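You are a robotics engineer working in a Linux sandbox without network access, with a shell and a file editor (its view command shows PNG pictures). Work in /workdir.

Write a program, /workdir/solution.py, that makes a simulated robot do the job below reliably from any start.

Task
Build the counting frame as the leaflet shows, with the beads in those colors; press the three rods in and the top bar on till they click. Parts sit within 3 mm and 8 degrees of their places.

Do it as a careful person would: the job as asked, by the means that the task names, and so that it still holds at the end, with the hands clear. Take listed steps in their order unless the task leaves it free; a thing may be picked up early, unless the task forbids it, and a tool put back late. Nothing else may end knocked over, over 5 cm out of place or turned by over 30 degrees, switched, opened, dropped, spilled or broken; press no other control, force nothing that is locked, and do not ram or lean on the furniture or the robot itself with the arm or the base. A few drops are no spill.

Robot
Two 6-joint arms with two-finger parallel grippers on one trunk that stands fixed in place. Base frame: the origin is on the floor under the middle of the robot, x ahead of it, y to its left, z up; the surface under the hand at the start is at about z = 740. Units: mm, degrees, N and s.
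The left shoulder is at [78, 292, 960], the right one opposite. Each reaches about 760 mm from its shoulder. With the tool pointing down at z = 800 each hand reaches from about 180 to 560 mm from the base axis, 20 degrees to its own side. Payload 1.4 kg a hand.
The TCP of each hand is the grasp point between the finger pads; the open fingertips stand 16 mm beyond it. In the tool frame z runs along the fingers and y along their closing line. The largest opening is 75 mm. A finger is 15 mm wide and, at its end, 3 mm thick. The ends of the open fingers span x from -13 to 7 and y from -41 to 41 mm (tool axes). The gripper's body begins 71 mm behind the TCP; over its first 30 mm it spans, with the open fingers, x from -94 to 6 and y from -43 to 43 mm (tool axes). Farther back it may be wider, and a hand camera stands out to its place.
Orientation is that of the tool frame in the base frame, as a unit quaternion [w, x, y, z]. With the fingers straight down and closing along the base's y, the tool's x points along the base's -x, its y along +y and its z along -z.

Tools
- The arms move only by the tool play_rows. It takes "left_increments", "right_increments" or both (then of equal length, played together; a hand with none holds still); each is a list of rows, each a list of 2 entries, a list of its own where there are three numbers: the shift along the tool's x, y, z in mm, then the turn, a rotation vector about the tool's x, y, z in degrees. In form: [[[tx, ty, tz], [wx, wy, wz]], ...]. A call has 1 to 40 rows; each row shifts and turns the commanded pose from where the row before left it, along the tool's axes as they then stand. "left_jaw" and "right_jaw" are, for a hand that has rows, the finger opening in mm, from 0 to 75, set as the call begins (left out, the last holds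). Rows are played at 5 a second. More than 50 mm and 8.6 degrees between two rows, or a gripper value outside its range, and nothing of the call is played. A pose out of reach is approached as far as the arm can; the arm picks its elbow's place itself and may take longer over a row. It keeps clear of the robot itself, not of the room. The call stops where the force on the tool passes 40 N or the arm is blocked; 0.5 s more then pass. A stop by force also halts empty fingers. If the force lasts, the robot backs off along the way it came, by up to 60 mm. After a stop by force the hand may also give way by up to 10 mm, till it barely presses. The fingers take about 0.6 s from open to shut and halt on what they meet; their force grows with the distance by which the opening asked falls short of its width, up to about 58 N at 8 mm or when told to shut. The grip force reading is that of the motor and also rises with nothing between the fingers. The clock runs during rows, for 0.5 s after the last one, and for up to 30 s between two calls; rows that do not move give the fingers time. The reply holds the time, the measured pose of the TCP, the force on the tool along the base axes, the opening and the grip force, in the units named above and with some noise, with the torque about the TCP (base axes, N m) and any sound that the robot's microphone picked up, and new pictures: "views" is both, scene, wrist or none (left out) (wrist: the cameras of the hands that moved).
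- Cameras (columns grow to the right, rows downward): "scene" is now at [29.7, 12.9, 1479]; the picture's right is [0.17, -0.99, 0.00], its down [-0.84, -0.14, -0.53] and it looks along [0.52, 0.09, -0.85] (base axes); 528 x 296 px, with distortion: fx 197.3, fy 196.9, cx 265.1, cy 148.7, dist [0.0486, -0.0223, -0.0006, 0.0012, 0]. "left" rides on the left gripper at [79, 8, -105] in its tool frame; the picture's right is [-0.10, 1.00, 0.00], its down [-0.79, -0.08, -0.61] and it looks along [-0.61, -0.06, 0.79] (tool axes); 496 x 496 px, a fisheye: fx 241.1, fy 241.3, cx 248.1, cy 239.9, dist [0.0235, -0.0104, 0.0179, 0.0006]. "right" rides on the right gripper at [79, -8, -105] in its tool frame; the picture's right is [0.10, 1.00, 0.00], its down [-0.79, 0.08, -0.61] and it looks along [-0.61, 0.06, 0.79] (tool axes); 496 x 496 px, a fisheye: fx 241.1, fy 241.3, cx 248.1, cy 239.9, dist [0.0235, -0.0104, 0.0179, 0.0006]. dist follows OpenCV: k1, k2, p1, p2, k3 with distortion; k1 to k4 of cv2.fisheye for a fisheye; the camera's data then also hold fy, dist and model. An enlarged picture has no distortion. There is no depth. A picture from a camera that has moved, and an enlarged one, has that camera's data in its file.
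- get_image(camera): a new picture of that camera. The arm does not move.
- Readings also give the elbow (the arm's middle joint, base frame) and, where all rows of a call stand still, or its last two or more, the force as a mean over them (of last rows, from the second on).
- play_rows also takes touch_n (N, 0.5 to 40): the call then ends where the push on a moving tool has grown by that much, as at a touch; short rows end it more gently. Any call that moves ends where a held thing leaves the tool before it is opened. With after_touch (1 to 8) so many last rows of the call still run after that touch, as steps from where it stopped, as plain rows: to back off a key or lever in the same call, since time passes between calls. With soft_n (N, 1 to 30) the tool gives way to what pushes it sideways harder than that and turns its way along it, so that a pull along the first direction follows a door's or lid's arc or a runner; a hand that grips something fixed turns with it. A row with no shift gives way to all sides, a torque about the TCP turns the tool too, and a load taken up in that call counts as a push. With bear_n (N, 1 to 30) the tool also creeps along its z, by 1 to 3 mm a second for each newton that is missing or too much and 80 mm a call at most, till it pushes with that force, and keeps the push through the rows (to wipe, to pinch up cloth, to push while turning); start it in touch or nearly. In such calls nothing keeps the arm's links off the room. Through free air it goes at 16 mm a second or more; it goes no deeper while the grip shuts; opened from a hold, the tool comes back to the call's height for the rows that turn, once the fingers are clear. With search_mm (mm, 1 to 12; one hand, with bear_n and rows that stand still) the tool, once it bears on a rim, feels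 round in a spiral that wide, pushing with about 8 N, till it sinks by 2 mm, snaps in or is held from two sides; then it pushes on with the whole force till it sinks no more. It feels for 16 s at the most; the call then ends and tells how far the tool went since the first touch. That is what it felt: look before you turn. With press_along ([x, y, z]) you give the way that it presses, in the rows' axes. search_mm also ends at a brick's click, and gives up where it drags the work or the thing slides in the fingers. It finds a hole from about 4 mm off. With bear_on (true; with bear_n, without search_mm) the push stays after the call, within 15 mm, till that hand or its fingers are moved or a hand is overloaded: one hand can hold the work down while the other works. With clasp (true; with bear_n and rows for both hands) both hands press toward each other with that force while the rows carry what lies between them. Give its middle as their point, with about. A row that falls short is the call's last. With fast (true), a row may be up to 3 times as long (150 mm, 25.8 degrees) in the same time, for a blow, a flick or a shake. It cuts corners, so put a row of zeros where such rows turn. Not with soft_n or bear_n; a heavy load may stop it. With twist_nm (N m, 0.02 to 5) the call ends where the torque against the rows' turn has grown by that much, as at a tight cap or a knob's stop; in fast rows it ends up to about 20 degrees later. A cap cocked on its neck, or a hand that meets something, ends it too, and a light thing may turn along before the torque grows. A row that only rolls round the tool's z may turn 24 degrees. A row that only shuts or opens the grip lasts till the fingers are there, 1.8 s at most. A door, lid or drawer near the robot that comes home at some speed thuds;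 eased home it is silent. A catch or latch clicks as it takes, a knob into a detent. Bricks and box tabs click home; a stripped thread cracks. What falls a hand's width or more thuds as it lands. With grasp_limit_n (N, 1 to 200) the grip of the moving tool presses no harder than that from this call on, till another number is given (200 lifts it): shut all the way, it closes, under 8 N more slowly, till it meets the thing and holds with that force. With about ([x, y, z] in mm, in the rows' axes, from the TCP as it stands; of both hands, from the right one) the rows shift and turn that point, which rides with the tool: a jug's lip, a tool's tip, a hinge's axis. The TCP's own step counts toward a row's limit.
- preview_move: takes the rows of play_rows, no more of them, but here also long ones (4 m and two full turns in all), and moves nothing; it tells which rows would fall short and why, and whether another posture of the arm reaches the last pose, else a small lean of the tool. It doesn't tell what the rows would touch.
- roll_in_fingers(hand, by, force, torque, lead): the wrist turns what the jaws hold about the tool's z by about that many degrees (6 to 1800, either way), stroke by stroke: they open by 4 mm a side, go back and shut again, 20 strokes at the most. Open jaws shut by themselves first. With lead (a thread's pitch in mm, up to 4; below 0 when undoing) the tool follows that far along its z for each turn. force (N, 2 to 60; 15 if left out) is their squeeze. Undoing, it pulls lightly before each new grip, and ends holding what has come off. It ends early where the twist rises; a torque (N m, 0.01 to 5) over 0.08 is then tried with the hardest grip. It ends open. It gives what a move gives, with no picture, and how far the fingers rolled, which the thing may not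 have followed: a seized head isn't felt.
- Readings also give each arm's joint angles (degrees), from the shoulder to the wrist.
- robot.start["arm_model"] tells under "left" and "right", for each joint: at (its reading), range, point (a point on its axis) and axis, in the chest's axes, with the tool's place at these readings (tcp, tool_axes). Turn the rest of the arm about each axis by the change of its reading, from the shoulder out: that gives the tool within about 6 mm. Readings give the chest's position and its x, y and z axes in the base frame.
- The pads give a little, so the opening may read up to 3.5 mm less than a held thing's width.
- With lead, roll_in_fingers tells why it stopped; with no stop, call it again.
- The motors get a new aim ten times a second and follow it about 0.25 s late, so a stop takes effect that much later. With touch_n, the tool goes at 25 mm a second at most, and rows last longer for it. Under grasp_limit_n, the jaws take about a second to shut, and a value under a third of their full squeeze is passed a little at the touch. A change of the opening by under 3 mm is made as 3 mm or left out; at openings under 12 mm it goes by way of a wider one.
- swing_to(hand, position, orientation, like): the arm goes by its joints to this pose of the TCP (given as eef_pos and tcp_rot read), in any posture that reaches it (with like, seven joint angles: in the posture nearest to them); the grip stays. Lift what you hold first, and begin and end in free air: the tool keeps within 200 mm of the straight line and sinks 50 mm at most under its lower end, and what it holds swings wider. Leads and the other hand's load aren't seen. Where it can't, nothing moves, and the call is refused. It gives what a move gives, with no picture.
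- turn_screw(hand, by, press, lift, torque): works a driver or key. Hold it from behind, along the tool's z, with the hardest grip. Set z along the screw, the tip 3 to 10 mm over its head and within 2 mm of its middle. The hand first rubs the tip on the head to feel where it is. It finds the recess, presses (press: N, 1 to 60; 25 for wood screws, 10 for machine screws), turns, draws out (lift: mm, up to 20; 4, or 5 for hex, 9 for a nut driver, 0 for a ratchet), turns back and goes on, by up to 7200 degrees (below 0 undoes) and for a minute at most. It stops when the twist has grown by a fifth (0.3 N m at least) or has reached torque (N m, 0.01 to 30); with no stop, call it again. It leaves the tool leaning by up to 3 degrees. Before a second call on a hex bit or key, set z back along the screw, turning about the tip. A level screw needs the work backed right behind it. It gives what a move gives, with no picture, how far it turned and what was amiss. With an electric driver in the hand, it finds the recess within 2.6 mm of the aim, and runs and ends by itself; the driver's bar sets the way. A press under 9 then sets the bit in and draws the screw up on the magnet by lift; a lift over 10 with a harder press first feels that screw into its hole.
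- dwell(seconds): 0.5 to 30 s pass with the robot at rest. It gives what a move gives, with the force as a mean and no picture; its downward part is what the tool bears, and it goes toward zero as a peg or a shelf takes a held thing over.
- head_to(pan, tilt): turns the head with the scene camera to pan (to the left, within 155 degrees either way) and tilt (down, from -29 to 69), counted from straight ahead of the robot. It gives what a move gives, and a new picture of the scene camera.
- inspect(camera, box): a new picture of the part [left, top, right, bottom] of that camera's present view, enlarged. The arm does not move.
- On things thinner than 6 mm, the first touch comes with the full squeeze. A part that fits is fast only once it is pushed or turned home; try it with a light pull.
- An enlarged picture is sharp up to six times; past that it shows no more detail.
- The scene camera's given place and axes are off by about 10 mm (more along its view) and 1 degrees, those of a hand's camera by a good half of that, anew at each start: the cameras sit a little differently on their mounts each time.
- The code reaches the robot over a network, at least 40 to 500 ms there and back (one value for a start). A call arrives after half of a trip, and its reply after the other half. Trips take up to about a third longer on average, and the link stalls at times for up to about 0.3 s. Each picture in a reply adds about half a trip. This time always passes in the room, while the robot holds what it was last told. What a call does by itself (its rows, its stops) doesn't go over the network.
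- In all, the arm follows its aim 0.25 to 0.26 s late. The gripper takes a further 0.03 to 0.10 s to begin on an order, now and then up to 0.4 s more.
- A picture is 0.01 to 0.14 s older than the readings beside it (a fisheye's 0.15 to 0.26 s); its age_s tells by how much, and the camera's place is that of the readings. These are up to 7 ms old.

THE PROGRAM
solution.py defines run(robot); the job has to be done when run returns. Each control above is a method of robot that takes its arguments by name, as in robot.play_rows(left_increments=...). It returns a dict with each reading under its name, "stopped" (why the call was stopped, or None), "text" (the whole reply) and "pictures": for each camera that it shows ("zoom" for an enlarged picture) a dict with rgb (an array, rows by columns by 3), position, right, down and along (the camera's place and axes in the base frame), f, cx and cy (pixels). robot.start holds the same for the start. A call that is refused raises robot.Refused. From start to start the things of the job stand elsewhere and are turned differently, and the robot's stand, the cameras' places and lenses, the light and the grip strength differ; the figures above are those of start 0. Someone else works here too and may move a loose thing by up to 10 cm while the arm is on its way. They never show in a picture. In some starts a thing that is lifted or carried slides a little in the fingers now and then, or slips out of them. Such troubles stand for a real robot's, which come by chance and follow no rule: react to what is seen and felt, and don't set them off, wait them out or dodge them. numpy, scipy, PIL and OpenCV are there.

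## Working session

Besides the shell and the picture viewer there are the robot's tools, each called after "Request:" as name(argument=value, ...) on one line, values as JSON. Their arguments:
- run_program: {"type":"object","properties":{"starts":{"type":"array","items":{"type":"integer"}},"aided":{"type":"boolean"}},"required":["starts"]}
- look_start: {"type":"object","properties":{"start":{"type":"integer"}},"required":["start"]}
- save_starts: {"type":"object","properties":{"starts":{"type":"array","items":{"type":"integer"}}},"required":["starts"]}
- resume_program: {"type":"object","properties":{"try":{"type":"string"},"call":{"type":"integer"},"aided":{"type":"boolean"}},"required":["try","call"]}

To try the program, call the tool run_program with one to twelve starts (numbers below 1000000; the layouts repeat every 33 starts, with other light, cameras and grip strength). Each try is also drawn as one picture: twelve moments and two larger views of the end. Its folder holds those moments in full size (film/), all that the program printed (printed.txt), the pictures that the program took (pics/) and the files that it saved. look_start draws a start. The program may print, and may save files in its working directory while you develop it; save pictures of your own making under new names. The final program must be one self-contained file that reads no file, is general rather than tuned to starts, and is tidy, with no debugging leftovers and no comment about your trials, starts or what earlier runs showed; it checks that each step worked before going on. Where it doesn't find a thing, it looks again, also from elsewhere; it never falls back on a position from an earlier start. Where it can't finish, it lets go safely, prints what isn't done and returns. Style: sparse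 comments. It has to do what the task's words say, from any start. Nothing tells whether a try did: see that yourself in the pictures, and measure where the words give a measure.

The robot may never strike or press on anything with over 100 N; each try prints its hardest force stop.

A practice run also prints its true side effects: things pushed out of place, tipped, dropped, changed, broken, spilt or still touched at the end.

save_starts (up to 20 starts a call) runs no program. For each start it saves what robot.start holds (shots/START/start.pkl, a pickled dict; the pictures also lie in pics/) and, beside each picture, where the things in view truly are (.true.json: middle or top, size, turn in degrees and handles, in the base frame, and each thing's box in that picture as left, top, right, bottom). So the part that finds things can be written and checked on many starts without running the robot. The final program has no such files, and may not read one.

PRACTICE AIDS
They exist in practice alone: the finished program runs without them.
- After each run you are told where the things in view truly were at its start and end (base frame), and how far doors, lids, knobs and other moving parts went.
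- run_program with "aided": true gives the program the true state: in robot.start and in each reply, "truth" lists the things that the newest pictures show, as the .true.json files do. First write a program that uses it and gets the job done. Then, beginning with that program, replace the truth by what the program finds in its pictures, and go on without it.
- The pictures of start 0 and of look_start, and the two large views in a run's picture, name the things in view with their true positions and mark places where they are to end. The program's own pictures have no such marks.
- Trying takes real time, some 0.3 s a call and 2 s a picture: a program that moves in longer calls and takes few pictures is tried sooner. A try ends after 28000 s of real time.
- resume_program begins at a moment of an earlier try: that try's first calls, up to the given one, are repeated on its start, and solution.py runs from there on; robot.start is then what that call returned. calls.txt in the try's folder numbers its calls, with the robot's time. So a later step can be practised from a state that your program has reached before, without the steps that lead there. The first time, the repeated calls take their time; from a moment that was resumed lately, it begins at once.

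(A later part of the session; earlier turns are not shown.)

```bash
cd /workdir && cat src/g_plan.py
```

```text
# ---------------------------------------------------------------- keeping clear

SLAB_FRONT, SLAB_HEIGHTS = 172.0, (775.0, 875.0)


class Body:
    """A hand and its load, each solid with the room that it is to keep."""

    def __init__(self, arm, gap, load=None, grip=None):
        solids, margins = list(hand_solids(arm.name, round(gap))), [1.5, 2.5, 4] * 2 + [6] * 5
        floors = [0, 2, 4] * 2 + [5] * 5
        if load is not None:
            solids += [Solid(carry(grip, s.points)) for s in load.model.solids]
        extra = [5] * (len(solids) - len(margins))
        self.normals = np.vstack([s.normals for s in solids])
        self.offsets = np.concatenate([s.offsets - m for s, m in zip(solids, margins + extra)])
        self.starts = np.cumsum([0] + [len(s.offsets) for s in solids[:-1]])
        self.points = np.vstack([s.points for s in solids])
        self.floors = np.concatenate([np.full(len(s.points), f) for s, f in zip(solids, floors + extra)])

    def room(self, T, balls, tips=0.0):
        """The least room to spare with the tool at T; the fingertips are given so much more."""
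        corners = carry(T, self.points)
        room = min(40.0, (corners[:, 2] - TABLE - np.where(self.floors, self.floors, -tips)).min())
        x, y, z = corners.T
        room = min(room, np.max([x - SLAB_FRONT, SLAB_HEIGHTS[0] - z, z - SLAB_HEIGHTS[1]], 0).min(),
                   norm([x - 60, np.abs(y) - 300, z - 960], axis=0).min() - 80)
        near = balls[((balls[:, :3] > corners.min(0) - 30) & (balls[:, :3] < corners.max(0) + 30)).all(1)]
        if len(near):
            out = (near[:, :3] - T[:3, 3]) @ (T[:3, :3] @ self.normals.T) + self.offsets
            room = min(room, (np.maximum.reduceat(out, self.starts, 1).min(1) - near[:, 3]).min())
        return room


def forearm_room(hand, q, balls):
    """The room left by the forearm, the wrist's link and the wrist's outer motor."""
    _, elbow, wrist, hub = chain(hand, q)[1]
    out = spin(2, -SIDE[hand] * q[0]) @ spin(1, q[1:4].sum() - 180)[:, 0]
    limbs = ((elbow, wrist, 58), (wrist, hub, 50), (hub, hub + 85 * out, 48))
    near = balls[balls[:, 2] > min(b[2] for _, b, _ in limbs) - 100, :3]
    room = 40.0
    for a, b, r in limbs if len(near) else ():
        s = np.clip((near - a) @ (b - a) / norm(b - a) ** 2, 0, 1)
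        room = min(room, norm(near - a - s[:, None] * (b - a), axis=1).min() - r - 6)
    return room


def within_reach(arm, T):
    for _ in range(25):
        q, spare = arm.joints(T)
        if spare > 2:
            return T
        T = shifted(T, (6 if q[2] < 100 else -6) * unit((60, 300 * SIDE[arm.name], T[2, 3]) - T[:3, 3]))
    return None


def sweep(hand, stops, pace):
    """Joint angles through these stops, so many mm apart at the tool."""
    path = []
    for a, b in zip(stops, stops[1:]):
        poses = [chain(hand, a + (b - a) * s)[0] for s in (0, 0.25, 0.5, 0.75, 1)]
        steps = np.array([step_of(inv(A) @ B) for A, B in zip(poses, poses[1:])])
        n = int(4 * max(norm(steps[:, :3], axis=1).max() / pace,
                        norm(steps[:, 3:], axis=1).max() / min(7.5, pace / 3))) + 1
        path += [a + (b - a) * (i + 1) / n for i in range(n)]
    return path


def route(arm, goal, body, balls):
    """Stops (joint angles) of a low, clear way to the goal, and the room along it."""
    start, name = arm.pose, arm.name
    ends = np.array([start[:3, 3], goal[:3, 3]])
    rooms = np.array([body.room(T, balls) for T in (start, goal)])

    def ways():
        yield []
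        for top in TABLE + np.array([70, 110, 150, 190, 230, 270, 330]):
            lifts = [raised(T, top - T[2, 3]) for T in (start, goal) if T[2, 3] < top]
            yield from ([T] for T in lifts)
            yield from [lifts] * (len(lifts) == 2)
            for back in (50, 120):
                yield [shifted(raised(T, max(0, top - T[2, 3])), -back * unit(T[:3, 2] * (1, 1, 0)))
                       for T in (start, goal)]
        rng = np.random.default_rng(0)
        for _ in range(60):
            yield [shifted(T, rng.uniform((-110, -90, 0), (40, 90, 200))) for T in (start, goal)]

    best = (-np.inf, None)
    for vias in ways():
        vias = [within_reach(arm, T) for T in vias]
        if any(T is None for T in vias):
            continue
        stops, least = [solve(name, T)[0] for T in [start] + vias + [goal]], np.inf
        for q in sweep(name, stops, 14):
            T = chain(name, q)[0]
            wanted = min(14, (rooms + 0.2 * norm(ends - T[:3, 3], axis=1)).min() - 1.5)
            least = min(least, min(body.room(T, balls), forearm_room(name, q, balls)) - wanted)
            if least < best[0]:
                break
        if least > best[0]:
            best = (least, stops)
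        if least >= 0:
            break
    return best[1], best[0]


# ---------------------------------------------------------------- ways to take and put

WIDTH = {"bead": 34.0, "beam": 28.0, "bar": 28.0, "rod": 12.0, "foot": 20.0}
OPEN = {"bead": 48.0, "beam": 42.0, "bar": 42.0, "rod": 30.0, "foot": 40.0}
TILTS = (0, 10, 20, 28, 35, 40, 44, 48, 51)
ROD_TOP = ROD_FOOT + ROD
ROD_END = np.array([0, 0, -ROD / 2])
LEAN = 15.0


def tool_at(point, yaw, tilt, pad):
    R = tool_turn(yaw, tilt)
    return frame(point - R @ pad, R)


def table_grasp(point, yaw, tilt):
    """The tool's pose with the fingertips just over the table, on both sides of a point."""
    s, c = np.sin(np.radians(tilt)), np.cos(np.radians(tilt))
    x, corner = 6 * s - 1, 7.8 if tilt > 0 else -4.1
    return tool_at(point, yaw, tilt, (x, 0, 16 - (point[2] - TABLE - 2.5 - (corner - x) * s) / c))


def cost_at(arm, body, balls, poses, tips=0.0):
    """What it costs an arm to be at these poses, in reach, posture and room."""
    costs = []
    for T in poses:
        q, spare = arm.joints(T, 2)
        if spare < 0:
            return np.inf
        costs.append(3 * np.exp(-spare / 8) + ((q[4] - 90) / 70) ** 2 + (q[5] / 130) ** 2
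                     + max(0, q[2] - 140) / 10)
    room = forearm_room(arm.name, q, balls)
    for T in poses:
        room = min(room, body.room(T, balls, tips))
        if room < 0:
            return np.inf
    return max(costs) + 4 * np.exp(-room / 2.5)


class Hold:
    """A way to take a thing: the tool's pose in the thing's frame, and where it comes from."""

    def __init__(self, arm, thing, T, away, key, cost):
        self.arm, self.thing, self.away, self.key, self.cost = arm, thing, away, key, cost
        self.G = inv(thing.pose) @ T

    def tool(self, share=0.0):
        return shifted(self.thing.pose @ self.G, share * self.away)


def grasps(thing, finely):
    """Tool poses round a thing, each with its way in, what is alike for putting, and a cost."""
    T = thing.pose
    if thing.shape == "bead" and finely:
        for yaw, tilt, back in itertools.product(range(-90, 91, 3), range(30, 55, 2), (0, 14)):
            yield table_grasp(T[:3, 3], yaw, tilt), 28 * UP - back * spin(2, yaw)[:, 0], tilt, 1
    elif thing.shape == "bead":
        for yaw, tilt in itertools.product(range(-135, 136, 10), (-15,) + TILTS):
            yield table_grasp(T[:3, 3], yaw, tilt), 42 * UP, tilt, ((tilt - 20) / 35) ** 2
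    elif thing.kind == "foot":
        for x, yaw, tilt, z in itertools.product((-POST_X, POST_X), range(-90, 91, 10), (45, 55, 62), (55, 70, 85)):
            tool = tool_at(carry(T, (x, 0, z)), yaw, tilt, (0, 0, 7))
            yield tool, 25 * UP - 60 * spin(2, yaw)[:, 0], x, (z - 55) / 15
    elif thing.kind != "rod":
        for side, tilt, off in itertools.product((0, 180), (-15,) + TILTS[:-1], (0, 21, -21, 61)):
            yaw = yaw_of(T) + side
            tool = table_grasp(T[:3, 3] - off * spin(2, yaw)[:, 0], yaw, tilt)
            yield tool, 45 * UP, (tilt, off), ((tilt - 10) / 40) ** 2 + abs(off) / 25
    elif lean_of(T) < 20:
        for yaw, tilt, z in itertools.product(range(-100, 101, 10), (35, 45, 55), (80, 92, 104)):
            tool = tool_at(carry(T, (0, 0, z - RACK_FLOOR - ROD / 2)), yaw, tilt, (-3, 0, 4))
            yield tool, 25 * UP - 60 * spin(2, yaw)[:, 0], (tilt, z), ((tilt - 45) / 20) ** 2 + (z - 80) / 20
    else:
        for side, tilt, off in itertools.product((0, 180), (-35, -28, -15) + TILTS, (-12, 5, 18)):
            yaw = np.degrees(np.arctan2(T[1, 2], T[0, 2])) + side
            yield table_grasp(carry(T, (0, 0, off)), yaw, tilt), 42 * UP, (side, tilt, off), abs(off - 5) / 30


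def holds(arms, thing, balls, finely=False):
    found = []
    for arm in arms:
        body = Body(arm, OPEN[thing.shape])
        for T, away, key, cost in grasps(thing, finely):
            path = [T, shifted(T, 0.4 * away), shifted(T, away)] + [raised(T, 35)] * bool(thing.holder)
            found.append(Hold(arm, thing, T, away, key, cost + cost_at(arm, body, balls, path[::-1], 12)))
    found = sorted((h for h in found if h.cost < np.inf), key=lambda h: h.cost)
    return found if found or finely or thing.shape != "bead" else holds(arms, thing, balls, True)


def entry(thing, seat):
    """How far over its seat a part first meets the frame."""
    top = {"rod": PLATE, "bead": ROD_TOP}.get(thing.shape, POST_TOP)
    return top + half_height(thing.kind) - seat[2, 3]


def leaning(T, lean):
    """A rod at T with its top leant by so many degrees, as a level vector, about its lower end."""
    end = carry(T, ROD_END)
    return frame(end, turn(np.cross(UP, lean))) @ shifted(T, -end)


def backed(T):
    return shifted(T, -45 * unit(T[:3, 2] * (1, 1, 0)))


def rod_leans(arm, T, balls):
    """Leans for a rod at T that are clear of the frame, best across the plane of the arm."""
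    heading = -SIDE[arm.name] * arm.joints(frame(T[:3, 3], DOWN))[0][0]
    for off, side in itertools.product((0, 15, -15, 30, -30), (90, -90)):
        lean = LEAN * spin(2, heading + side + off)[:, 0]
        rod = np.vstack([carry(leaning(T, lean * s), MODELS["rod"].balls[4:, :3]) for s in (0.6, 0.85, 1.1)])
        if (norm(rod[:, None] - balls[:, :3], axis=2) - balls[:, 3]).min() > 8:
            yield lean, abs(off) / 25


def best_put(arm, thing, G, seat, foot, balls):
    """The cost, the part's turn, and its height at release (for a rod, its lean) at a seat."""
    body, top, best = Body(arm, WIDTH[thing.shape] + 6), entry(thing, seat), (np.inf, -1, 0)
    leans = list(rod_leans(arm, raised(foot @ seat, top), balls)) if thing.kind == "rod" else []
    most = {"bead": top - 20, "beam": 20}.get(thing.shape, 0)
    for yaw in range(0, 360, 180 if thing.shape in ("beam", "bar") else 10):
        T = foot @ seat @ flat(0, 0, 0, yaw)
        poses = [raised(T, z) @ G for z in (top + 14, (top + most) / 2, most)]
        if thing.kind == "rod":
            poses.append(backed(T @ G))
        cost = cost_at(arm, body, balls, poses)
        if cost >= best[0]:
            continue
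        for lean, extra in leans:
            leant = [leaning(raised(T, z), lean * s) @ G for z, s in ((top + 10, 1), (top, 1), (top, 0.5))]
            best = min(best, (max(cost, cost_at(arm, body, balls, leant)) + extra, yaw, tuple(lean)))
        for z in [] if thing.kind == "rod" else list(np.arange(most, 1, -8)) + [0]:
            cost = max(cost, cost_at(arm, body, balls, [raised(T, z) @ G]))
            if cost >= best[0]:
                break
            best = min(best, (cost + (max(0, z - 40) / 25 if thing.shape == "bead" else z / 10), yaw, z))
    return best


def best_lay(arm, thing, G, spot, balls):
    """The cost of laying a part at this spot of the table, and its pose there."""
    body, best = Body(arm, OPEN[thing.shape]), (np.inf, spot)
    for yaw in range(0, 360, 15 if thing.shape == "bead" else 180):
        T = spot @ flat(0, 0, 0, yaw)
        cost = cost_at(arm, body, balls, [raised(T, z) @ G for z in (40, 15, 2)], 12)
        best = (cost, T) if cost < best[0] else best
    return best


def plan(arms, things, seat, foot, balls_without, puts):
    """The best hold by which one of these things can be brought straight to a seat."""
    best = (np.inf, None)
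    for thing in things:
        balls = balls_without(thing)
        for hold in holds(arms, thing, balls):
            if hold.cost >= best[0]:
                break
            key = (hold.arm.name, hold.key)
            if key not in puts:
                puts[key] = best_put(hold.arm, thing, hold.G, seat, foot, balls)[0]
            if hold.cost + puts[key] < best[0]:
                best = (hold.cost + puts[key], hold)
    return best



# ---------------------------------------------------------------- ways to pull things nearer

HOOK = np.array([7.8, 0, 16])
GYRATION = 85.0


def dragged(T, point, by):
    """The poses that a thing at T goes through as this point of it is pulled over the table."""
    n = int(norm(by) / 12) + 1
    for _ in range(n):
        lever = np.cross(UP, T[:3, :3] @ point) / GYRATION
        move = np.linalg.solve(np.eye(3) + np.outer(lever, lever), by / n)
        T = frame(T[:3, 3] + move, spin(2, np.degrees(lever @ move / GYRATION)) @ T[:3, :3])
        yield T


def room_on_table(thing, poses, balls):
    """The least level room between a thing at these poses and what else lies there."""
    low = balls[balls[:, 2] < TABLE + 40]
    P = np.vstack([thing.model.balls_at(T) for T in poses])
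    P = P[P[:, 2] < TABLE + 40]
    far, i = cKDTree(low[:, :2]).query(P[:, :2])
    return (far - low[i, 3] - P[:, 3]).min()


def hooks(thing, yaw, tilt):
    """Points of a part, in a hole or past its far edge, where a fingertip can catch it."""
    if thing.kind == "bar":
        across = spin(2, yaw)[:, 0] @ thing.pose[:3, 1]
        y = 17 * np.sign(across) + 11.5 * np.tan(np.radians(tilt)) * across
        return [(x, y, -3) for x in (-65, 0, 65) if abs(across) > 0.8]
    return [(x, 0, half_height(thing.kind) - 8) for x in ((-POST_X, 0, POST_X) if thing.kind == "beam" else (0,))]


def best_rake(arms, thing, balls):
    """A hold for the shut fingertips, a pull and the part's pose after it, to where it can be taken."""
    rakes, found, stand_in = {}, [], Thing(thing.kind, Belief())
    shut = {arm: Body(arm, 0) for arm in arms}
    for arm, yaw, tilt in itertools.product(arms, range(-90, 91, 6), (30, 38, 43, 46, 49, 52, 55)):
        for point in hooks(thing, yaw, tilt):
            T = tool_at(carry(thing.pose, point), yaw, tilt, HOOK)
            cost = cost_at(arm, shut[arm], balls, [raised(T, 25), T], 12)
            if cost < np.inf:
                rakes.setdefault(point[0], []).append((cost, yaw, point, Hold(arm, thing, T, 25 * UP, None, cost)))
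    near = min(8, room_on_table(thing, [thing.pose], balls) - 2)
    lengths, sides = ((30, 60), (0, -20, 20)) if thing.kind == "bar" else ((20, 40, 70, 110, 150), range(-80, 81, 20))
    for options in rakes.values():
        for length, side, (cost, yaw, point, hold) in itertools.product(
                lengths, sides, sorted(options, key=lambda option: option[0])[:3]):
            by = -length * spin(2, yaw + side)[:, 0]
            poses = list(dragged(thing.pose, point, by))
            path = [shifted(hold.tool(), s * by) for s in (0.25, 0.5, 0.75, 1)]
            if room_on_table(thing, poses, balls) > near and cost_at(hold.arm, shut[hold.arm], balls, path, 12) < np.inf:
                gain = by @ unit((60, 300 * SIDE[hold.arm.name], TABLE) - thing.pose[:3, 3])
                found.append((cost + abs(side) / 60 - gain / 30, hold, by, poses[-1]))
    best = (np.inf, None)
    for cost, hold, by, T in sorted(found, key=lambda rake: rake[0])[:30]:
        stand_in.put(T)
        then = min([h.cost for h in holds(arms, stand_in, balls)] + [12])
        if cost + then < best[0]:
            best = (cost + then, (hold, by, T))
        if then < 2.5:
            break
    return best[1]


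def bar_reach(arms, foot):
    """The reach to spare where the long parts are held over the posts."""
    return max(arm.joints(tool_at(carry(foot, (0, 0, POST_TOP + 22)), yaw_of(foot) + side, tilt, (3, 0, 12)))[1]
               for arm in arms for side in (0, 180) for tilt in (10, 28, 40, 48))


def best_haul(arms, foot, balls):
    """A hold on a post, a pull and the foot's pose after it, that bring the frame within reach."""
    options = holds(arms, foot, np.vstack([balls, foot.model.balls_at(foot.pose)]))
    best = (np.inf, None)
    for hold in {(h.arm, h.key): h for h in options[::-1]}.values():
        for length, way in itertools.product((20, 32, 45), range(120, 241, 20)):
            by = length * spin(2, way)[:, 0]
            poses = list(dragged(foot.pose, (hold.key, 0, 0), by))
            path = [shifted(hold.tool(s), by) for s in (0, 1)]
            cost = (hold.cost + cost_at(hold.arm, Body(hold.arm, OPEN["foot"]), balls, path) + length / 30
                    - min(bar_reach(arms, poses[-1]), 30) / 3 + max(0, 5 - room_on_table(foot, poses, balls)) / 3)
            if cost < best[0]:
                best = (cost, (hold, by, poses[-1]))
    return best[1]
```

```bash
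cd /workdir && cat src/h_job.py; cat dev.py; cat off.py; cat rep.py
```

```text
# ---------------------------------------------------------------- the job

STEPS = ([("rod", c, 0) for c in range(3)]
         + [(colour, c, level) for c, colour in enumerate(COLUMNS) for level in range(4)]
         + [("beam", 1, 0)] + [("yellow", c, 0) for c in range(3)] + [("bar", 1, 0)])
PARKED = {name: frame((210, 470 * s, 1000), tool_turn(20 * s, 0)) for name, s in SIDE.items()}
SIGHTINGS = (((330, 170, 960), -15, 0), ((360, 20, 940), -70, 15),
             ((330, 280, 880), 0, -10), ((430, 240, 900), -20, 35))
LOOKOUTS = (((480, 120, 950), -25, 0), ((520, 320, 930), 0, 0), ((560, 60, 960), -35, 25),
            ((620, 300, 950), 0, 25), ((330, 60, 930), -30, -10), ((330, 330, 930), 10, -10))
IN_HAND = np.array([2, 0.3, 2, 0.7, 3, 0.7])
TRIES = 7


class Job(World):
    def __init__(self, robot):
        super().__init__(robot)
        self.fitted, self.busy, self.pics = {}, None, []

    # ------------------------------------------------------------ moving and looking

    def park(self, arm):
        if norm(arm.miss(PARKED[arm.name])) > 25:
            self.travel(arm, PARKED[arm.name], alone=False)

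    def travel(self, arm, goal, gap=None, alone=True):
        for other in self.arms:
            if alone and other is not arm:
                self.park(other)
        body = Body(arm, max(arm.gap, gap or 0), arm.held, arm.held and arm.held.own)
        stops, room = route(arm, goal, body, self.balls())
        if room < 0: note(f"room{room:.0f}") #dbg
        if room < -12:
            raise Trouble("there is no clear way")
        qs = [arm.joints(chain(arm.name, q)[0])[0] for q in sweep(arm.name, stops, 30)]
        qs.insert(-1, 0.25 * qs[max(len(qs) - 2, 0)] + 0.75 * qs[-1])
        arm.play(arm.rows_through(qs), gap)

    def settle(self, arm, T, within, about=(0, 0, 0)):
        for _ in range(3):
            if norm(arm.miss(T, about) * (1, 1, 0.5)) > within:
                arm.line(T, 6)
        if norm(arm.miss(T, about)) > 3: note("m", arm.miss(T, about)) #dbg

    def look(self, arm, *things, others=0, closely=None):
        """Takes pictures, which have to show these things; returns how far off they were."""
        pic = self.photo(arm)
        self.pics = [pic]
        if closely is not None:
            corner = np.clip(pic.project(closely) - 80, 0, pic.size - 160)
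            self.pics.append(self.photo(arm, np.r_[corner, corner + 160]))
        before = [inv(arm.pose) @ t.pose for t in things]
        for thing in [t for t in self.in_view(pic) if t not in things][:others]:
            self.sight(arm, [pic], thing)
        for thing in things:
            least = 0.4 if thing is arm.held else 0.5
            fit = self.sight(arm, self.pics, thing, least)
            if not fit:
                note("retry", thing.kind, f"p{self.robot.n}") #dbg
                thing.loosen((6, 0, 6, 0, 10, 0) if thing is arm.held else SET_DOWN)
                self.belief.forget(arm.index[REST], 2.5 * WOBBLE, 0.7)
                fit = self.sight(arm, self.pics, thing, least)
            if not fit:
                raise Trouble(f"the {thing.kind} part is not where it was")
            if fit.share < least + 0.12: note(f"{thing.kind[:2]}{fit.share * 100:.0f}") #dbg
        off = max(norm((inv(arm.pose) @ t.pose - T)[:3, 3]) for t, T in zip(things, before))
        if off > 3: note(f"d{off:.0f}") #dbg
        return off

    def survey(self):
        for arm in self.arms:
            self.park(arm)
        whole, pics = self.scene_pictures()
        for thing in self.placed():
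            if not self.sight(self.head, pics, thing, 0.55) and not self.hidden(self.head, whole, thing):
                note("lost", thing.kind, thing.pose[:2, 3].round()) #dbg
                thing.lose()
        self.find(self.head, pics)
        self.map_clutter(whole)
        if self.lost(): note("missing", [t.kind for t in self.lost()]) #dbg

    def search(self, found):
        """Looks over the table with the hands' cameras till enough is found."""
        for arm in self.arms:
            s = SIDE[arm.name]
            for place, yaw, tilt in LOOKOUTS:
                if found():
                    return
                note("search") #dbg
                self.travel(arm, frame(np.multiply(place, (1, s, 1)), tool_turn(yaw * s, tilt)))
                pic = self.photo(arm)
                for thing in self.in_view(pic)[:4]:
                    self.sight(arm, [pic], thing)
                self.find(arm, [pic])

    def calibrate(self, arm):
        s = SIDE[arm.name]
        for i, (place, yaw, tilt) in enumerate(SIGHTINGS):
            self.travel(arm, frame(np.multiply(place, (1, s, 1)), tool_turn(yaw * s, tilt)), 75 if i < 2 else 36)
            pic = self.photo(arm)
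            self.sight_fingers(arm, [pic])
            if i < 2:
                self.get_bearings(arm, pic)
            seen = [self.sight(arm, [pic], t) for t in self.in_view(self.placed_picture(arm, pic), 360)[:9]]
            if sum(map(bool, seen)) < 0.6 * len(seen): note(f"{sum(map(bool, seen))}/{len(seen)}") #dbg

    def recover(self):
        """Backs out of tight places, sees what the hands still hold, and looks at it all anew."""
        for arm in self.arms:
            arm.wait(3)
            if arm.held and not arm.grips(arm.held):
                note("DROPPED") #dbg
                arm.held.lose()
                arm.held = None
            if arm.way_out:
                (T, gap), arm.way_out = arm.way_out, None
                if not arm.held:
                    arm.wait(3, jaw=gap)
                arm.line(T)
        self.survey()

    # ------------------------------------------------------------ taking and laying down

    def approach(self, hold, gap):
        """Brings the fingers to a thing, by sight."""
        arm, thing = hold.arm, hold.thing.holder or hold.thing
        note(f"{arm.name[0].upper()}{hold.key}".replace(" ", "")) #dbg
        self.travel(arm, hold.tool(1), gap)
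        arm.way_out = (hold.tool(1), gap)
        for _ in range(3):
            try:
                off = self.look(arm, thing, others=2)
            except Trouble:
                thing.lose()
                self.find(arm, self.pics)
                raise
            arm.line(hold.tool(0.7), 8)
            if off < 2.5:
                break
        arm.line(hold.tool(), 8)
        self.settle(arm, hold.tool(), 1.8)

    def grip(self, hold):
        hold.arm.wait(4, jaw=0)
        if not hold.arm.grips(hold.thing):
            raise Trouble(f"the fingers missed the {hold.thing.kind} part")

    def take(self, hold):
        arm, thing = hold.arm, hold.thing
        self.approach(hold, OPEN[thing.shape])
        before = arm.pose
        self.grip(hold)
        own = inv(arm.pose) @ thing.pose
        y, z = np.array([0, 1, 0]), unit(own[:3, 2] * (1, 0, 1))
        thing.put(frame(own[:3, 3] * (1, 0, 1), np.c_[np.cross(y, z), y, z]), IN_HAND, arm)
        thing.loosen(np.multiply((0.5, 0, 0.5, 0, 0, 0), norm(arm.miss(before) @ before[:3, :3] * (1, 0, 1))))
        arm.held = thing
        arm.way_out = (raised(arm.pose, 42) if thing.kind == "rod" else shifted(arm.pose, hold.away), OPEN[thing.shape])
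        self.back_out(arm)

    def back_out(self, arm):
        arm.line(arm.way_out[0], 10)
        arm.way_out = None

    def spots(self, arm, thing):
        """Poses where a thing could lie on the table clear of all else, the handiest first."""
        balls = self.balls(thing)
        others, ground = cKDTree(balls[balls[:, 2] < TABLE + 60, :2]), cKDTree(self.ground)
        found = []
        for x, y in self.ground[::7]:
            for yaw in (0,) if thing.shape == "bead" else range(0, 360 if thing.kind == "rod" else 180, 30):
                T = lying(thing.kind, x, y, yaw)
                P = carry(T, thing.model.balls[:, :3])[:, :2]
                room = others.query(P)[0].min()
                if room > 24 and ground.query(P)[0].max() < 8:
                    reach = np.hypot(x - 60, y - 300 * SIDE[arm.name])
                    found.append((abs(reach - 460) / 100 + abs(y) / 400 + 30 / min(room, 60), T))
        return [T for _, T in sorted(found, key=lambda pair: pair[0])]

    def lay_for(self, arm, thing, G, seat=None):
        """A pose to lay a thing in with this grip, from where it can be brought to the seat."""
        balls, puts, tried = self.balls(thing), {}, []
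        stand_in = Thing(thing.kind, Belief())
        for spot in self.spots(arm, thing):
            if any(norm((spot - T)[:3, 3]) < 30 and np.allclose(spot[:3, :3], T[:3, :3]) for T in tried):
                continue
            cost, T = best_lay(arm, thing, G, spot, balls)
            if cost < 5:
                stand_in.put(T)
                if seat is None or plan(self.arms, [stand_in], seat, self.foot.pose, lambda _: balls, puts)[1]:
                    return T
                tried.append(spot)
                if len(tried) > 12:
                    break
        return None

    def lay_down(self, arm, T):
        thing = arm.held
        note("lay", T[:2, 3].round()) #dbg
        self.travel(arm, raised(T, 40) @ inv(thing.own))
        arm.way_out = (arm.pose, OPEN[thing.shape])
        pic = self.photo(arm)
        for seen in [thing] + self.in_view(pic)[:4]:
            self.sight(arm, [pic], seen, 0.4)
        arm.line(raised(T, 10) @ inv(thing.own), 10)
        arm.line(raised(T, -1) @ inv(thing.own), 4)
        arm.wait(3, jaw=OPEN[thing.shape])
        thing.lay(frame((*thing.pose[:2, 3], T[2, 3]), T[:3, :3]), SET_DOWN)
        arm.held = None
        self.back_out(arm)

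    def relay(self, things, seat):
        """Moves one of these things to where it is handier, if it can."""
        for thing in things:
            options = holds(self.arms, thing, self.balls(thing))
            for hold in list({(h.arm, h.key): h for h in options[::-1]}.values())[::-1][:6]:
                T = self.lay_for(hold.arm, thing, hold.G, seat)
                if T is not None:
                    self.take(hold)
                    self.lay_down(hold.arm, best_lay(hold.arm, thing, inv(thing.own), T, self.balls())[1])
                    return True
        return False

    def rake(self, things):
        """Pulls one of these things nearer with the shut fingertips, if it can."""
        for thing in things:
            choice = thing.kind != "rod" and best_rake(self.arms, thing, self.balls(thing))
            if choice:
                (hold, by, T), arm = choice, choice[0].arm
                note("rake", thing.kind, thing.pose[:2, 3].round(), by[:2].round()) #dbg
                self.approach(hold, 0)
                arm.way_out = (shifted(hold.tool(1), by / 2), 0)
                arm.line(shifted(hold.tool(), by), 5)
                arm.way_out = (raised(arm.pose, 35), 0)
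                self.back_out(arm)
                thing.lose()
                thing.last = T[:3, 3]
                self.find(arm, [self.photo(arm)])
                self.survey()
                return True
        return False

    def haul(self):
        """Pulls the foot a little nearer by one of its posts."""
        choice = best_haul(self.arms, self.foot, self.balls(self.foot))
        if not choice:
            raise Trouble("the foot is out of reach")
        (hold, by, T), arm = choice, choice[0].arm
        note("haul", round(bar_reach(self.arms, self.foot.pose)), by[:2].round(), T[:2, 3].round(), round(yaw_of(T))) #dbg
        self.approach(hold, OPEN["foot"])
        self.grip(hold)
        way, goal = unit(by), shifted(arm.pose, by)
        arm.press([(arm.pose, 5 * way, 3), (goal, 6 * way, int(norm(by) / 4))])
        for force in (8, 10, 12, 14):
            if arm.miss(goal) @ way > 6:
                arm.press([(goal, force * way, 3)])
        note(arm.miss(goal)) #dbg
        arm.press([(arm.pose, 0 * way, 4)])
        arm.way_out = (shifted(arm.pose, hold.away), OPEN["foot"])
        arm.wait(3, jaw=OPEN["foot"])
        self.back_out(arm)
        self.foot.lay(T, (8, 8, 0.4, 0.3, 0.3, 4))
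        self.survey()
        note(self.foot.pose[:2, 3].round(), round(yaw_of(self.foot.pose))) #dbg

    def is_awkward(self, thing):
        """Whether a part lies where the growing frame would put it out of reach."""
        built = joined([("foot", np.eye(4))] + [(step[0], seat_for(*step)) for step in STEPS[:-2]])
        later = [built.balls_at(self.foot.pose), self.balls(thing, self.foot, self.rack)]
        options = holds(self.arms, thing, np.vstack(later + [MODELS["rack"].balls_at(t.pose) for t in self.placed("rack")]))
        return not options or options[0].cost > 5

    def lay_out(self):
        """Moves the parts that would be hard to get at later."""
        self.empty_hands()
        self.find_foot()
        for thing in self.things:
            for _ in range(3):
                if thing.kind in ("foot", "rack", "rod") or thing.base is None or not self.is_awkward(thing):
                    break
                note("behind", thing.kind, thing.pose[:2, 3].round()) #dbg
                if not (self.relay([thing], None) or self.rake([thing])):
                    break

    def find_foot(self):
        """Makes sure that the foot's place is known, and within reach."""
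        for _ in range(6):
            self.search(lambda: self.foot.base is not None)
            if self.foot.base is None:
                raise Trouble("the foot can't be found")
            if bar_reach(self.arms, self.foot.pose) > (4 if self.fitted else 10):
                return
            self.empty_hands()
            self.haul()

    def fetch(self, kind, seat):
        """Returns an arm that holds such a part in a way that can bring it to the seat."""
        for arm in self.arms:
            if arm.held and (arm.held.kind != kind or self.put_for(arm, seat)[0] == np.inf):
                self.put_away(arm)
            if arm.held:
                return arm

        def loose():
            return [t for t in self.things if t.kind == kind and t.base is not None
                    and t not in self.fitted.values() and (t.holder or t).base is not None]

        for _ in range(6):
            self.search(loose)
            hold = plan(self.arms, loose(), seat, self.foot.pose, self.balls, {})[1]
            if hold:
                self.take(hold)
                return hold.arm
            if not (self.relay(loose(), seat) or self.rake(loose())):
                break
        raise Trouble(f"no {kind} part is within reach" if loose() else f"a {kind} part can't be found")

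    def put_away(self, arm):
        T = self.lay_for(arm, arm.held, inv(arm.held.own))
        if T is None:
            raise Trouble(f"there is no place to lay the {arm.held.kind} part down")
        self.lay_down(arm, T)

    # ------------------------------------------------------------ fitting

    def put_for(self, arm, seat):
        return best_put(arm, arm.held, inv(arm.held.own), seat, self.foot.pose, self.balls())

    def mount(self, arm, step):
        """Brings the held part to its seat on the frame and lets go of it."""
        thing, seat = arm.held, seat_for(*step)
        cost, yaw, choice = self.put_for(arm, seat)
        if cost == np.inf:
            raise Trouble(f"the {thing.kind} part can't be brought to its place like this")
        top, gap = entry(thing, seat), WIDTH[thing.shape] + (16 if thing.kind == "rod" else 6)
        if thing.kind != "rod": note(f"^{choice:.0f}") #dbg

        def aim(height, lean=0 * UP, aside=0):
            T = raised(self.foot.pose @ seat @ flat(0, 0, 0, yaw), height)
            return shifted(leaning(T, lean), aside) @ inv(thing.own)

        def height():
            point = ROD_END * (thing.kind == "rod")
            off = carry(thing.pose, point) - carry(self.foot.pose @ seat, point)
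            return off[2] if norm(off[:2]) < 9 else top

        self.travel(arm, aim(top + 14))
        arm.way_out = (aim(top + 14), gap)
        (self.plug if thing.kind == "rod" else self.thread)(arm, aim, height, top, choice)
        arm.way_out = (backed(arm.pose) if thing.kind == "rod" else aim(top + 14), gap)
        arm.wait(3, jaw=gap)
        arm.held, self.fitted[step] = None, thing
        thing.put(seat, holder=self.foot)
        self.back_out(arm)

    def press_home(self, arm, clicks):
        """Presses the held part down ever harder, till more than so many clicks were heard."""
        T, about = arm.pose, arm.held.own[:3, 3]
        for force in range(6, 35, 4):
            if arm.clicks > clicks or norm(arm.miss(T, about)) > 6 + 0.8 * force:
                break
            arm.press([(T, -force * UP, 4)], about)
        note(f"F{force - 4}:{norm(arm.miss(T, about)):.0f}") #dbg
        arm.press([(T, 0 * UP, 6)], about)
        return arm.clicks > clicks

    def thread(self, arm, aim, height, top, release):
        """Lowers a bead or a bar over the tips and down to where it is let go."""
        thing, clicks = arm.held, arm.clicks
        for _ in range(4):
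            for _ in range(3):
                off = self.look(arm, thing, self.foot, closely=raised(thing.pose, -15)[:3, 3])
                arm.line(aim(top + 7), 5)
                if off < 1.5:
                    break
            self.settle(arm, aim(top + 7), 1.0)
            for level in sorted({max(top - 16, release), release}, reverse=True):
                arm.line(aim(level), 4 if level >= top - 16 else 8)
                if thing.shape != "bead": note(arm.miss(aim(level))) #dbg
                if height() > level + 5:
                    arm.line(aim(level - 2), 4)
                if height() > level + 5:
                    note(f"stuck{top - height():.0f}") #dbg
                    break
            else:
                if thing.kind != "bar" or self.press_home(arm, clicks):
                    return
            arm.line(aim(top + 14), 8)
            thing.loosen(IN_HAND)
        raise Trouble(f"the {thing.kind} part doesn't go on")

    def plug(self, arm, aim, height, top, lean):
        """Sets a rod's leaning end on the rim of its hole, slides it in, rights it and presses."""
        rod, lean, clicks = arm.held, np.array(lean), arm.clicks
        way = unit(lean)
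        for dither in (0, 0, 1.5, -1.5, 3, -3):
            side = dither * np.cross(UP, way)
            start = side - 5 * way
            for _ in range(3):
                arm.line(aim(top + 10, lean, start), 6)
                if self.look(arm, rod, self.foot, closely=carry(rod.pose, ROD_END + 10 * UP)) < 2:
                    break
            end = carry(rod.own, ROD_END)
            arm.line(aim(top + 4, lean, start), 3)
            self.settle(arm, aim(top + 4, lean, start), 1.2, end)
            arm.press([(aim(top, lean, start), 0 * UP, 3), (aim(top - 1, lean, start), -1.5 * UP, 2)], end)
            for push in (0, 0.6, 1.2, 1.8):
                arm.press([(aim(top - 1, lean, side), push * way - 2.5 * UP, 3)], end)
                if arm.miss(aim(top), end) @ way < -4:
                    break
            else:
                arm.press([(aim(top - 3), 1.5 * way - 3 * UP, 8), (aim(top - 6), -3 * UP, 3)], end)
            if height() < top - 3:
                arm.press([(aim(2), -3 * UP, 4)], end)
                if height() < top - 6 and self.press_home(arm, clicks):
                    return
            note(f"miss{height():.0f}") #dbg
            arm.line(raised(arm.pose, top + 12 - height()), 4)
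            rod.loosen(IN_HAND / 2)
        raise Trouble("a rod doesn't go into its hole")

    def is_seated(self, arm, step):
        """Looks at a seat from the frame's long side, from several places if need be."""
        kind, seat = step[0], seat_for(*step)
        body, balls = Body(arm, max(arm.gap, 30)), self.balls()
        square, upper = wrap(yaw_of(self.foot.pose) + 90, 180), raised(seat, half_height(kind))[:3, 3]
        for yaws in ((0, -15, 15, -30, 30), (25, 40, 10), (-25, -40, -10)):
            point = carry(self.foot.pose, upper)
            views = [(frame(point + spin(2, square + yaw) @ (-away, 0, up), tool_turn(square + yaw, 46)),
                      (abs(yaw - yaws[0]) + away + up) / 20)
                     for yaw in yaws for away in (60, 90) for up in (35, 60, 100)]
            cost, i = min((extra + cost_at(arm, body, balls, [T]), i) for i, (T, extra) in enumerate(views))
            if cost < np.inf:
                self.travel(arm, views[i][0], max(arm.gap, 30))
                self.look(arm, self.foot, closely=point if kind in BEADS else None)
                if self.shows_seated(arm, self.pics, kind, seat):
                    return True
        return False

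    # ------------------------------------------------------------ the whole

    def begin(self):
        for arm in self.arms:
            arm.line(PARKED[arm.name], 30)
        self.robot.head_to(pan=-6, tilt=60)
        self.survey()
        for arm in self.arms:
            self.calibrate(arm)
        self.search(lambda: not self.lost())

    def do(self, step):
        self.find_foot()
        if step not in self.fitted:
            self.busy = self.fetch(step[0], seat_for(*step))
            self.mount(self.busy, step)
        if not self.is_seated(self.busy, step):
            self.fitted.pop(step).lose()
            raise Trouble(f"the {step[0]} part is not in its place")

    def persist(self, action, *arguments):
        """Does something, again and again after trouble; returns the last trouble if it fails."""
        trouble = None
        for _ in range(TRIES):
            try:
                if trouble:
                    self.recover()
                action(*arguments)
                return None
            except (Trouble, self.robot.Refused) as error:
                note(f"\n  !! #{len(self.robot.log)} p{self.robot.n} {error} !!") #dbg
                trouble = error
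        return trouble

    def empty_hands(self):
        for arm in self.arms:
            if arm.held:
                self.put_away(arm)

    def withdraw(self):
        self.empty_hands()
        for arm in self.arms:
            self.park(arm)

    def build(self):
        trouble = self.persist(self.begin) or self.persist(self.lay_out)
        for step in STEPS:
            note(f"|{step[0][:2]}{step[1]}{step[2]}") #dbg
            trouble = trouble or self.persist(self.do, step)
            if trouble:
                print(f"Not finished, as {trouble}. Still to be fitted:",
                      ", ".join(s[0] for s in STEPS[STEPS.index(step):]))
                break
        else:
            print("The counting frame is built.")
        self.persist(self.withdraw)


def run(robot):
    Job(robot).build()


import pickle,time,traceback
np.set_printoptions(precision=1,suppress=True,linewidth=200)
TRIES=3
def note(*a): print(*a,end=' ')
def extra(r): return [l for l in r['text'].split('\n') if l and not l.startswith(('left','right','chest','head','t:'))] or ''
class Log:
    def __init__(s,robot): s.r=robot;s.n=0;s.start=robot.start;s.Refused=robot.Refused;s.log=[('start',{},{k:v for k,v in robot.start.items() if k!='pictures'})]
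    def __getattr__(s,n):
        def f(**k):
            r=getattr(s.r,n)(**k);s.log.append((n,k,{a:b for a,b in r.items() if a!='pictures'}))
            s.n+=n in('get_image','inspect')
            if n=='play_rows' and extra(r) and extra(r)!=['heard: snap']: note('<'+' '.join(extra(r)).replace('heard: ','')+'>')
            return r
        return f
run0=run
def run(robot):
    L=Log(robot);t=time.time()
    try: run0(L)
    finally:
        print('\ncalls',len(L.log),'real',round(time.time()-t),'cpu',round(time.process_time()));pickle.dump(L.log,open('log.pkl','wb'))
import sys,glob,json,pickle,time
import os
_fs=sorted(glob.glob('src/*.py'))
if os.environ.get('OLD'):
    exec(open('runs/'+os.environ['OLD']+'/solution.py').read());_fs=[f for f in _fs if f[4] in os.environ.get('NEW','')]
exec(''.join(open(f).read() for f in _fs))
np.set_printoptions(precision=1,suppress=True,linewidth=200)
def data(f):
    d=json.load(open(f[:-4]+'.json'));d['rgb']=cv2.imread(f)[...,::-1];return d
class Fake:
    class Refused(Exception): pass
    def __init__(s,run):
        s.n=int(run.split('start')[1].strip('/'));s.start=pickle.load(open(f'shots/{s.n%33}/start.pkl','rb'))
        s.files=sorted(glob.glob(run+'/pics/*.png'),key=lambda f:int(f.split('/')[-1].split('_')[0]));
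        for f in s.files[:3]: s.start['pictures'][f[:-4].split('_')[-1]]=data(f)
        s.files=s.files[4:]
    def get_image(s,camera): return {'pictures':{camera:data(s.files.pop(0))}}
    def inspect(s,camera,box): return {'pictures':{'zoom':data(s.files.pop(0))}}
def truth(n):
    th={}
    for f in glob.glob(f'shots/{n%33}/pics/*.true.json'):
        for t in json.load(open(f))['things']: th[(t['name'],tuple(t['centre']))]=t
    return list(th.values())
def paint(pic,sc=1): return cv2.resize((np.clip(pic.rgb*.6,0,1)*255).astype(np.uint8)[...,::-1],None,fx=sc,fy=sc,interpolation=cv2.INTER_CUBIC).copy()
def draw(img,pic,model,T,screens=(),sc=1,mm=1.2):
    P,uv,n,c=visible_edges(pic,model,T,screens)
    if len(P)<3: return img
    scale=np.maximum(mm*pic.f[0]/norm(carry(T,P),axis=1),2);o,w=find_edges(pic,uv,n,c,scale,scale.mean()/mm)[:2]
    for a,oo,ww,s in zip(uv,o,w,scale):
        ok=ww>.15 and abs(oo)<max(.9,.45*s)
        cv2.circle(img,tuple((((a+.5)*sc-.5)*16).astype(int)),14,(0,255,0) if ok else (255,0,255),-1,cv2.LINE_AA,4)
    return img
def note(*a): print(*a,end=' ')
class Pics:
    class Refused(Exception): pass
    def __init__(s,run,n):
        s.files=sorted(glob.glob(run+'/pics/*.png'),key=lambda f:int(f.split('/')[-1].split('_')[0]))[4:];s.n=n;s.log=[]
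    def get_image(s,camera): s.n+=1;return {'pictures':{camera:data(s.files[s.n-1])}}
    def inspect(s,camera,box): s.n+=1;return {'pictures':{'zoom':data(s.files[s.n-1])}}
def state(run,n,tag='look'):
    """the state before the look that took picture number n (0-based) or the last before"""
    fs=[f for f in sorted(glob.glob(f'{run}/st/p*_{tag}.pkl')) if int(f.split('/')[-1][1:4])<=n]
    job,tag,args=pickle.load(open(fs[-1],'rb'));job.robot=Pics(run,int(fs[-1].split('/')[-1][1:4]))
    for a in job.arms: a.robot=job.robot
    return job,args
def overlay(job,eye,pic,things,sc=1.5):
    img=paint(pic,sc)
    for t in things:
        T=job.relation(eye,pic,t)[0];draw(img,pic,t.model,T,job.screens(eye,pic,t,T),sc)
    return img
def sheet(ims,cols,f='tmp/m.png'):
    H=max(i.shape[0] for i in ims);W=max(i.shape[1] for i in ims);rows=(len(ims)+cols-1)//cols
    m=np.zeros((rows*H,cols*W,3),np.uint8)
    for k,i in enumerate(ims): m[k//cols*H:k//cols*H+i.shape[0],k%cols*W:k%cols*W+i.shape[1]]=i
    cv2.imwrite(f,m)
def readings(run):
    """for each picture, the last readings of both arms"""
    out=[];last={}
    for k,a,r in pickle.load(open(run+'/log.pkl','rb')):
        if k in('get_image','inspect'): out.append(dict(last))
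        else: last.update({k:v for k,v in r.items() if k!='heard'})
    return out
# rep.py RUN : replays a run with its own code and dumps the state before each look -> RUN/st/pNNN.pkl
import sys,glob,json,pickle,os,copy,io,contextlib
import cv2
def data(f):
    d=json.load(open(f[:-4]+'.json'));d['rgb']=cv2.imread(f)[...,::-1];return d
def files(run):
    return sorted(glob.glob(run+'/pics/*.png'),key=lambda f:int(f.split('/')[-1].split('_')[0]))
class End(BaseException): pass
class Replay:
    class Refused(Exception): pass
    def __init__(s,run):
        s.all=pickle.load(open(run+'/log.pkl','rb'));s.start=dict(s.all[0][2]);fs=files(run)
        s.start['pictures']={f[:-4].split('_')[-1]:data(f) for f in fs[:3]}
        s.files=fs[4:];s.n=0;s.log=[0]
    def __getattr__(s,name):
        def f(**k):
            if len(s.log)>=len(s.all): raise End()
            n,a,r=s.all[len(s.log)];s.log.append(0)
            if n!=name: print('DIVERGED at',len(s.log),n,name);raise End()
            r=dict(r)
            if n in('get_image','inspect'):
                r['pictures']={k['camera'] if n=='get_image' else 'zoom':data(s.files[s.n])};s.n+=1
            return r
        return f
if __name__=='__main__':
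    run_=sys.argv[1].rstrip('/')
    exec(open(run_+'/solution.py').read())
    os.makedirs(run_+'/st',exist_ok=True)
    R=Replay(run_)
    def dump(job,tag,args):
        rb=job.robot;job.robot=None;pics=job.__dict__.pop('pics',None)
        for a in job.arms: a.robot=None
        pickle.dump((job,tag,args),open(f'{run_}/st/p{R.n:03d}_{tag}.pkl','wb'))
        job.robot=rb;job.pics=pics
        for a in job.arms: a.robot=rb
    def hook(name):
        f0=getattr(Job,name)
        def f(self,*a,**k):
            dump(self,name,(a,k) if name!='search' else None);return f0(self,*a,**k)
        setattr(Job,name,f)
    for n in ('look','survey','fetch','calibrate'): hook(n)
    try: Job(R).build()
    except End: pass
    print()
```

```bash
cd /workdir && for d in runs/020_*; do echo == $d; ls $d | head -20 | tr '\n' ' '; echo; cat $d/printed.txt | cut -c1-900 | head -20; done; cat pl.py | head -40; ls tmp/*.pkl
```

```text
== runs/020_start1
calls.txt film film.png log.pkl pics printed.txt solution.py 

calls 188 real 195 cpu 7
== runs/020_start3
calls.txt film film.png log.pkl pics printed.txt solution.py 

calls 188 real 206 cpu 8
== runs/020_start5
calls.txt film film.png log.pkl pics printed.txt solution.py 

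calls 188 real 212 cpu 8
== runs/020_start6
calls.txt film film.png log.pkl pics printed.txt solution.py 
missing ['blue'] 
calls 188 real 199 cpu 7
from off import *
import os
def world(n):
    run=(glob.glob(f'runs/008_start{n}') or [None])[0]
    if run:
        f=f'tmp/w{n}.pkl'
        r=Fake(run);w=World(r)
        if not os.path.exists(f):
            whole,pics=w.scene_pictures();w.find(w.head,pics,[t for t in w.things if t.kind!='rod']);w.map_clutter(whole)
            pickle.dump(([t.own for t in w.things],w.clutter),open(f,'wb'))
        P,w.clutter=pickle.load(open(f,'rb'))
        for t,T in zip(w.things,P):
            if t.kind!='rod': t.put(T)
        return w
    class R: start=pickle.load(open(f'shots/{n}/start.pkl','rb'))
    w=World(R)
    for t in truth(n):
        k=t['name'].split()[0].replace('counting','foot')
        for u in w.things:
            if u.kind==k and u.base is None: u.put(lying(k,*t['centre'][:2],t['yaw']));break
    w.rack.put(lying('rack',*(w.foot.pose[:2,3]+(55,-197)),-90))
    return w
STEPS=[('rod',c,0) for c in range(3)]+[(k,c,l) for c,k in enumerate(COLUMNS) for l in range(4)]+[('beam',1,0)]+[('yellow',c,0) for c in range(3)]+[('bar',1,0)]
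if __name__=='__main__':
  for n in map(int,sys.argv[1:]):
    w=world(n);t0=time.time();out=[]
    early={t:len(holds(w.arms,t,w.balls(t))) for t in w.placed() if t.shape=='bead'}
    for k,c,l in STEPS:
        seat=seat_for(k,c,l);ts=[t for t in w.things if t.kind==k and t.base is not None and t.holder is not w.foot]
        if not ts: continue
        cost,h=plan(w.arms,ts,seat,w.foot.pose,w.balls)
        t=h.thing if h else ts[0]
        if h: out.append(f'{k[0]}{h.arm.name[0].upper()}{h.key}:{cost:.0f}'.replace(' ',''))
        else: out.append(f'[{k} {t.pose[:2,3].round()} holds {len(holds(w.arms,t,w.balls(t)))} early {early.get(t)}]')
        t.put(seat,holder=w.foot)
    print(n,round(time.time()-t0),*out,flush=True)
tmp/cam_019_start1.pkl
tmp/cam_019_start2.pkl
tmp/cam_019_start3.pkl
tmp/cam_019_start5.pkl
tmp/cam_020_start1.pkl
tmp/cam_020_start3.pkl
tmp/cam_020_start5.pkl
tmp/cam_020_start6.pkl
tmp/dims.pkl
tmp/err.pkl
tmp/w0.pkl
tmp/w1.pkl
tmp/w17.pkl
tmp/w4.pkl
tmp/w8.pkl
tmp/w9.pkl
```

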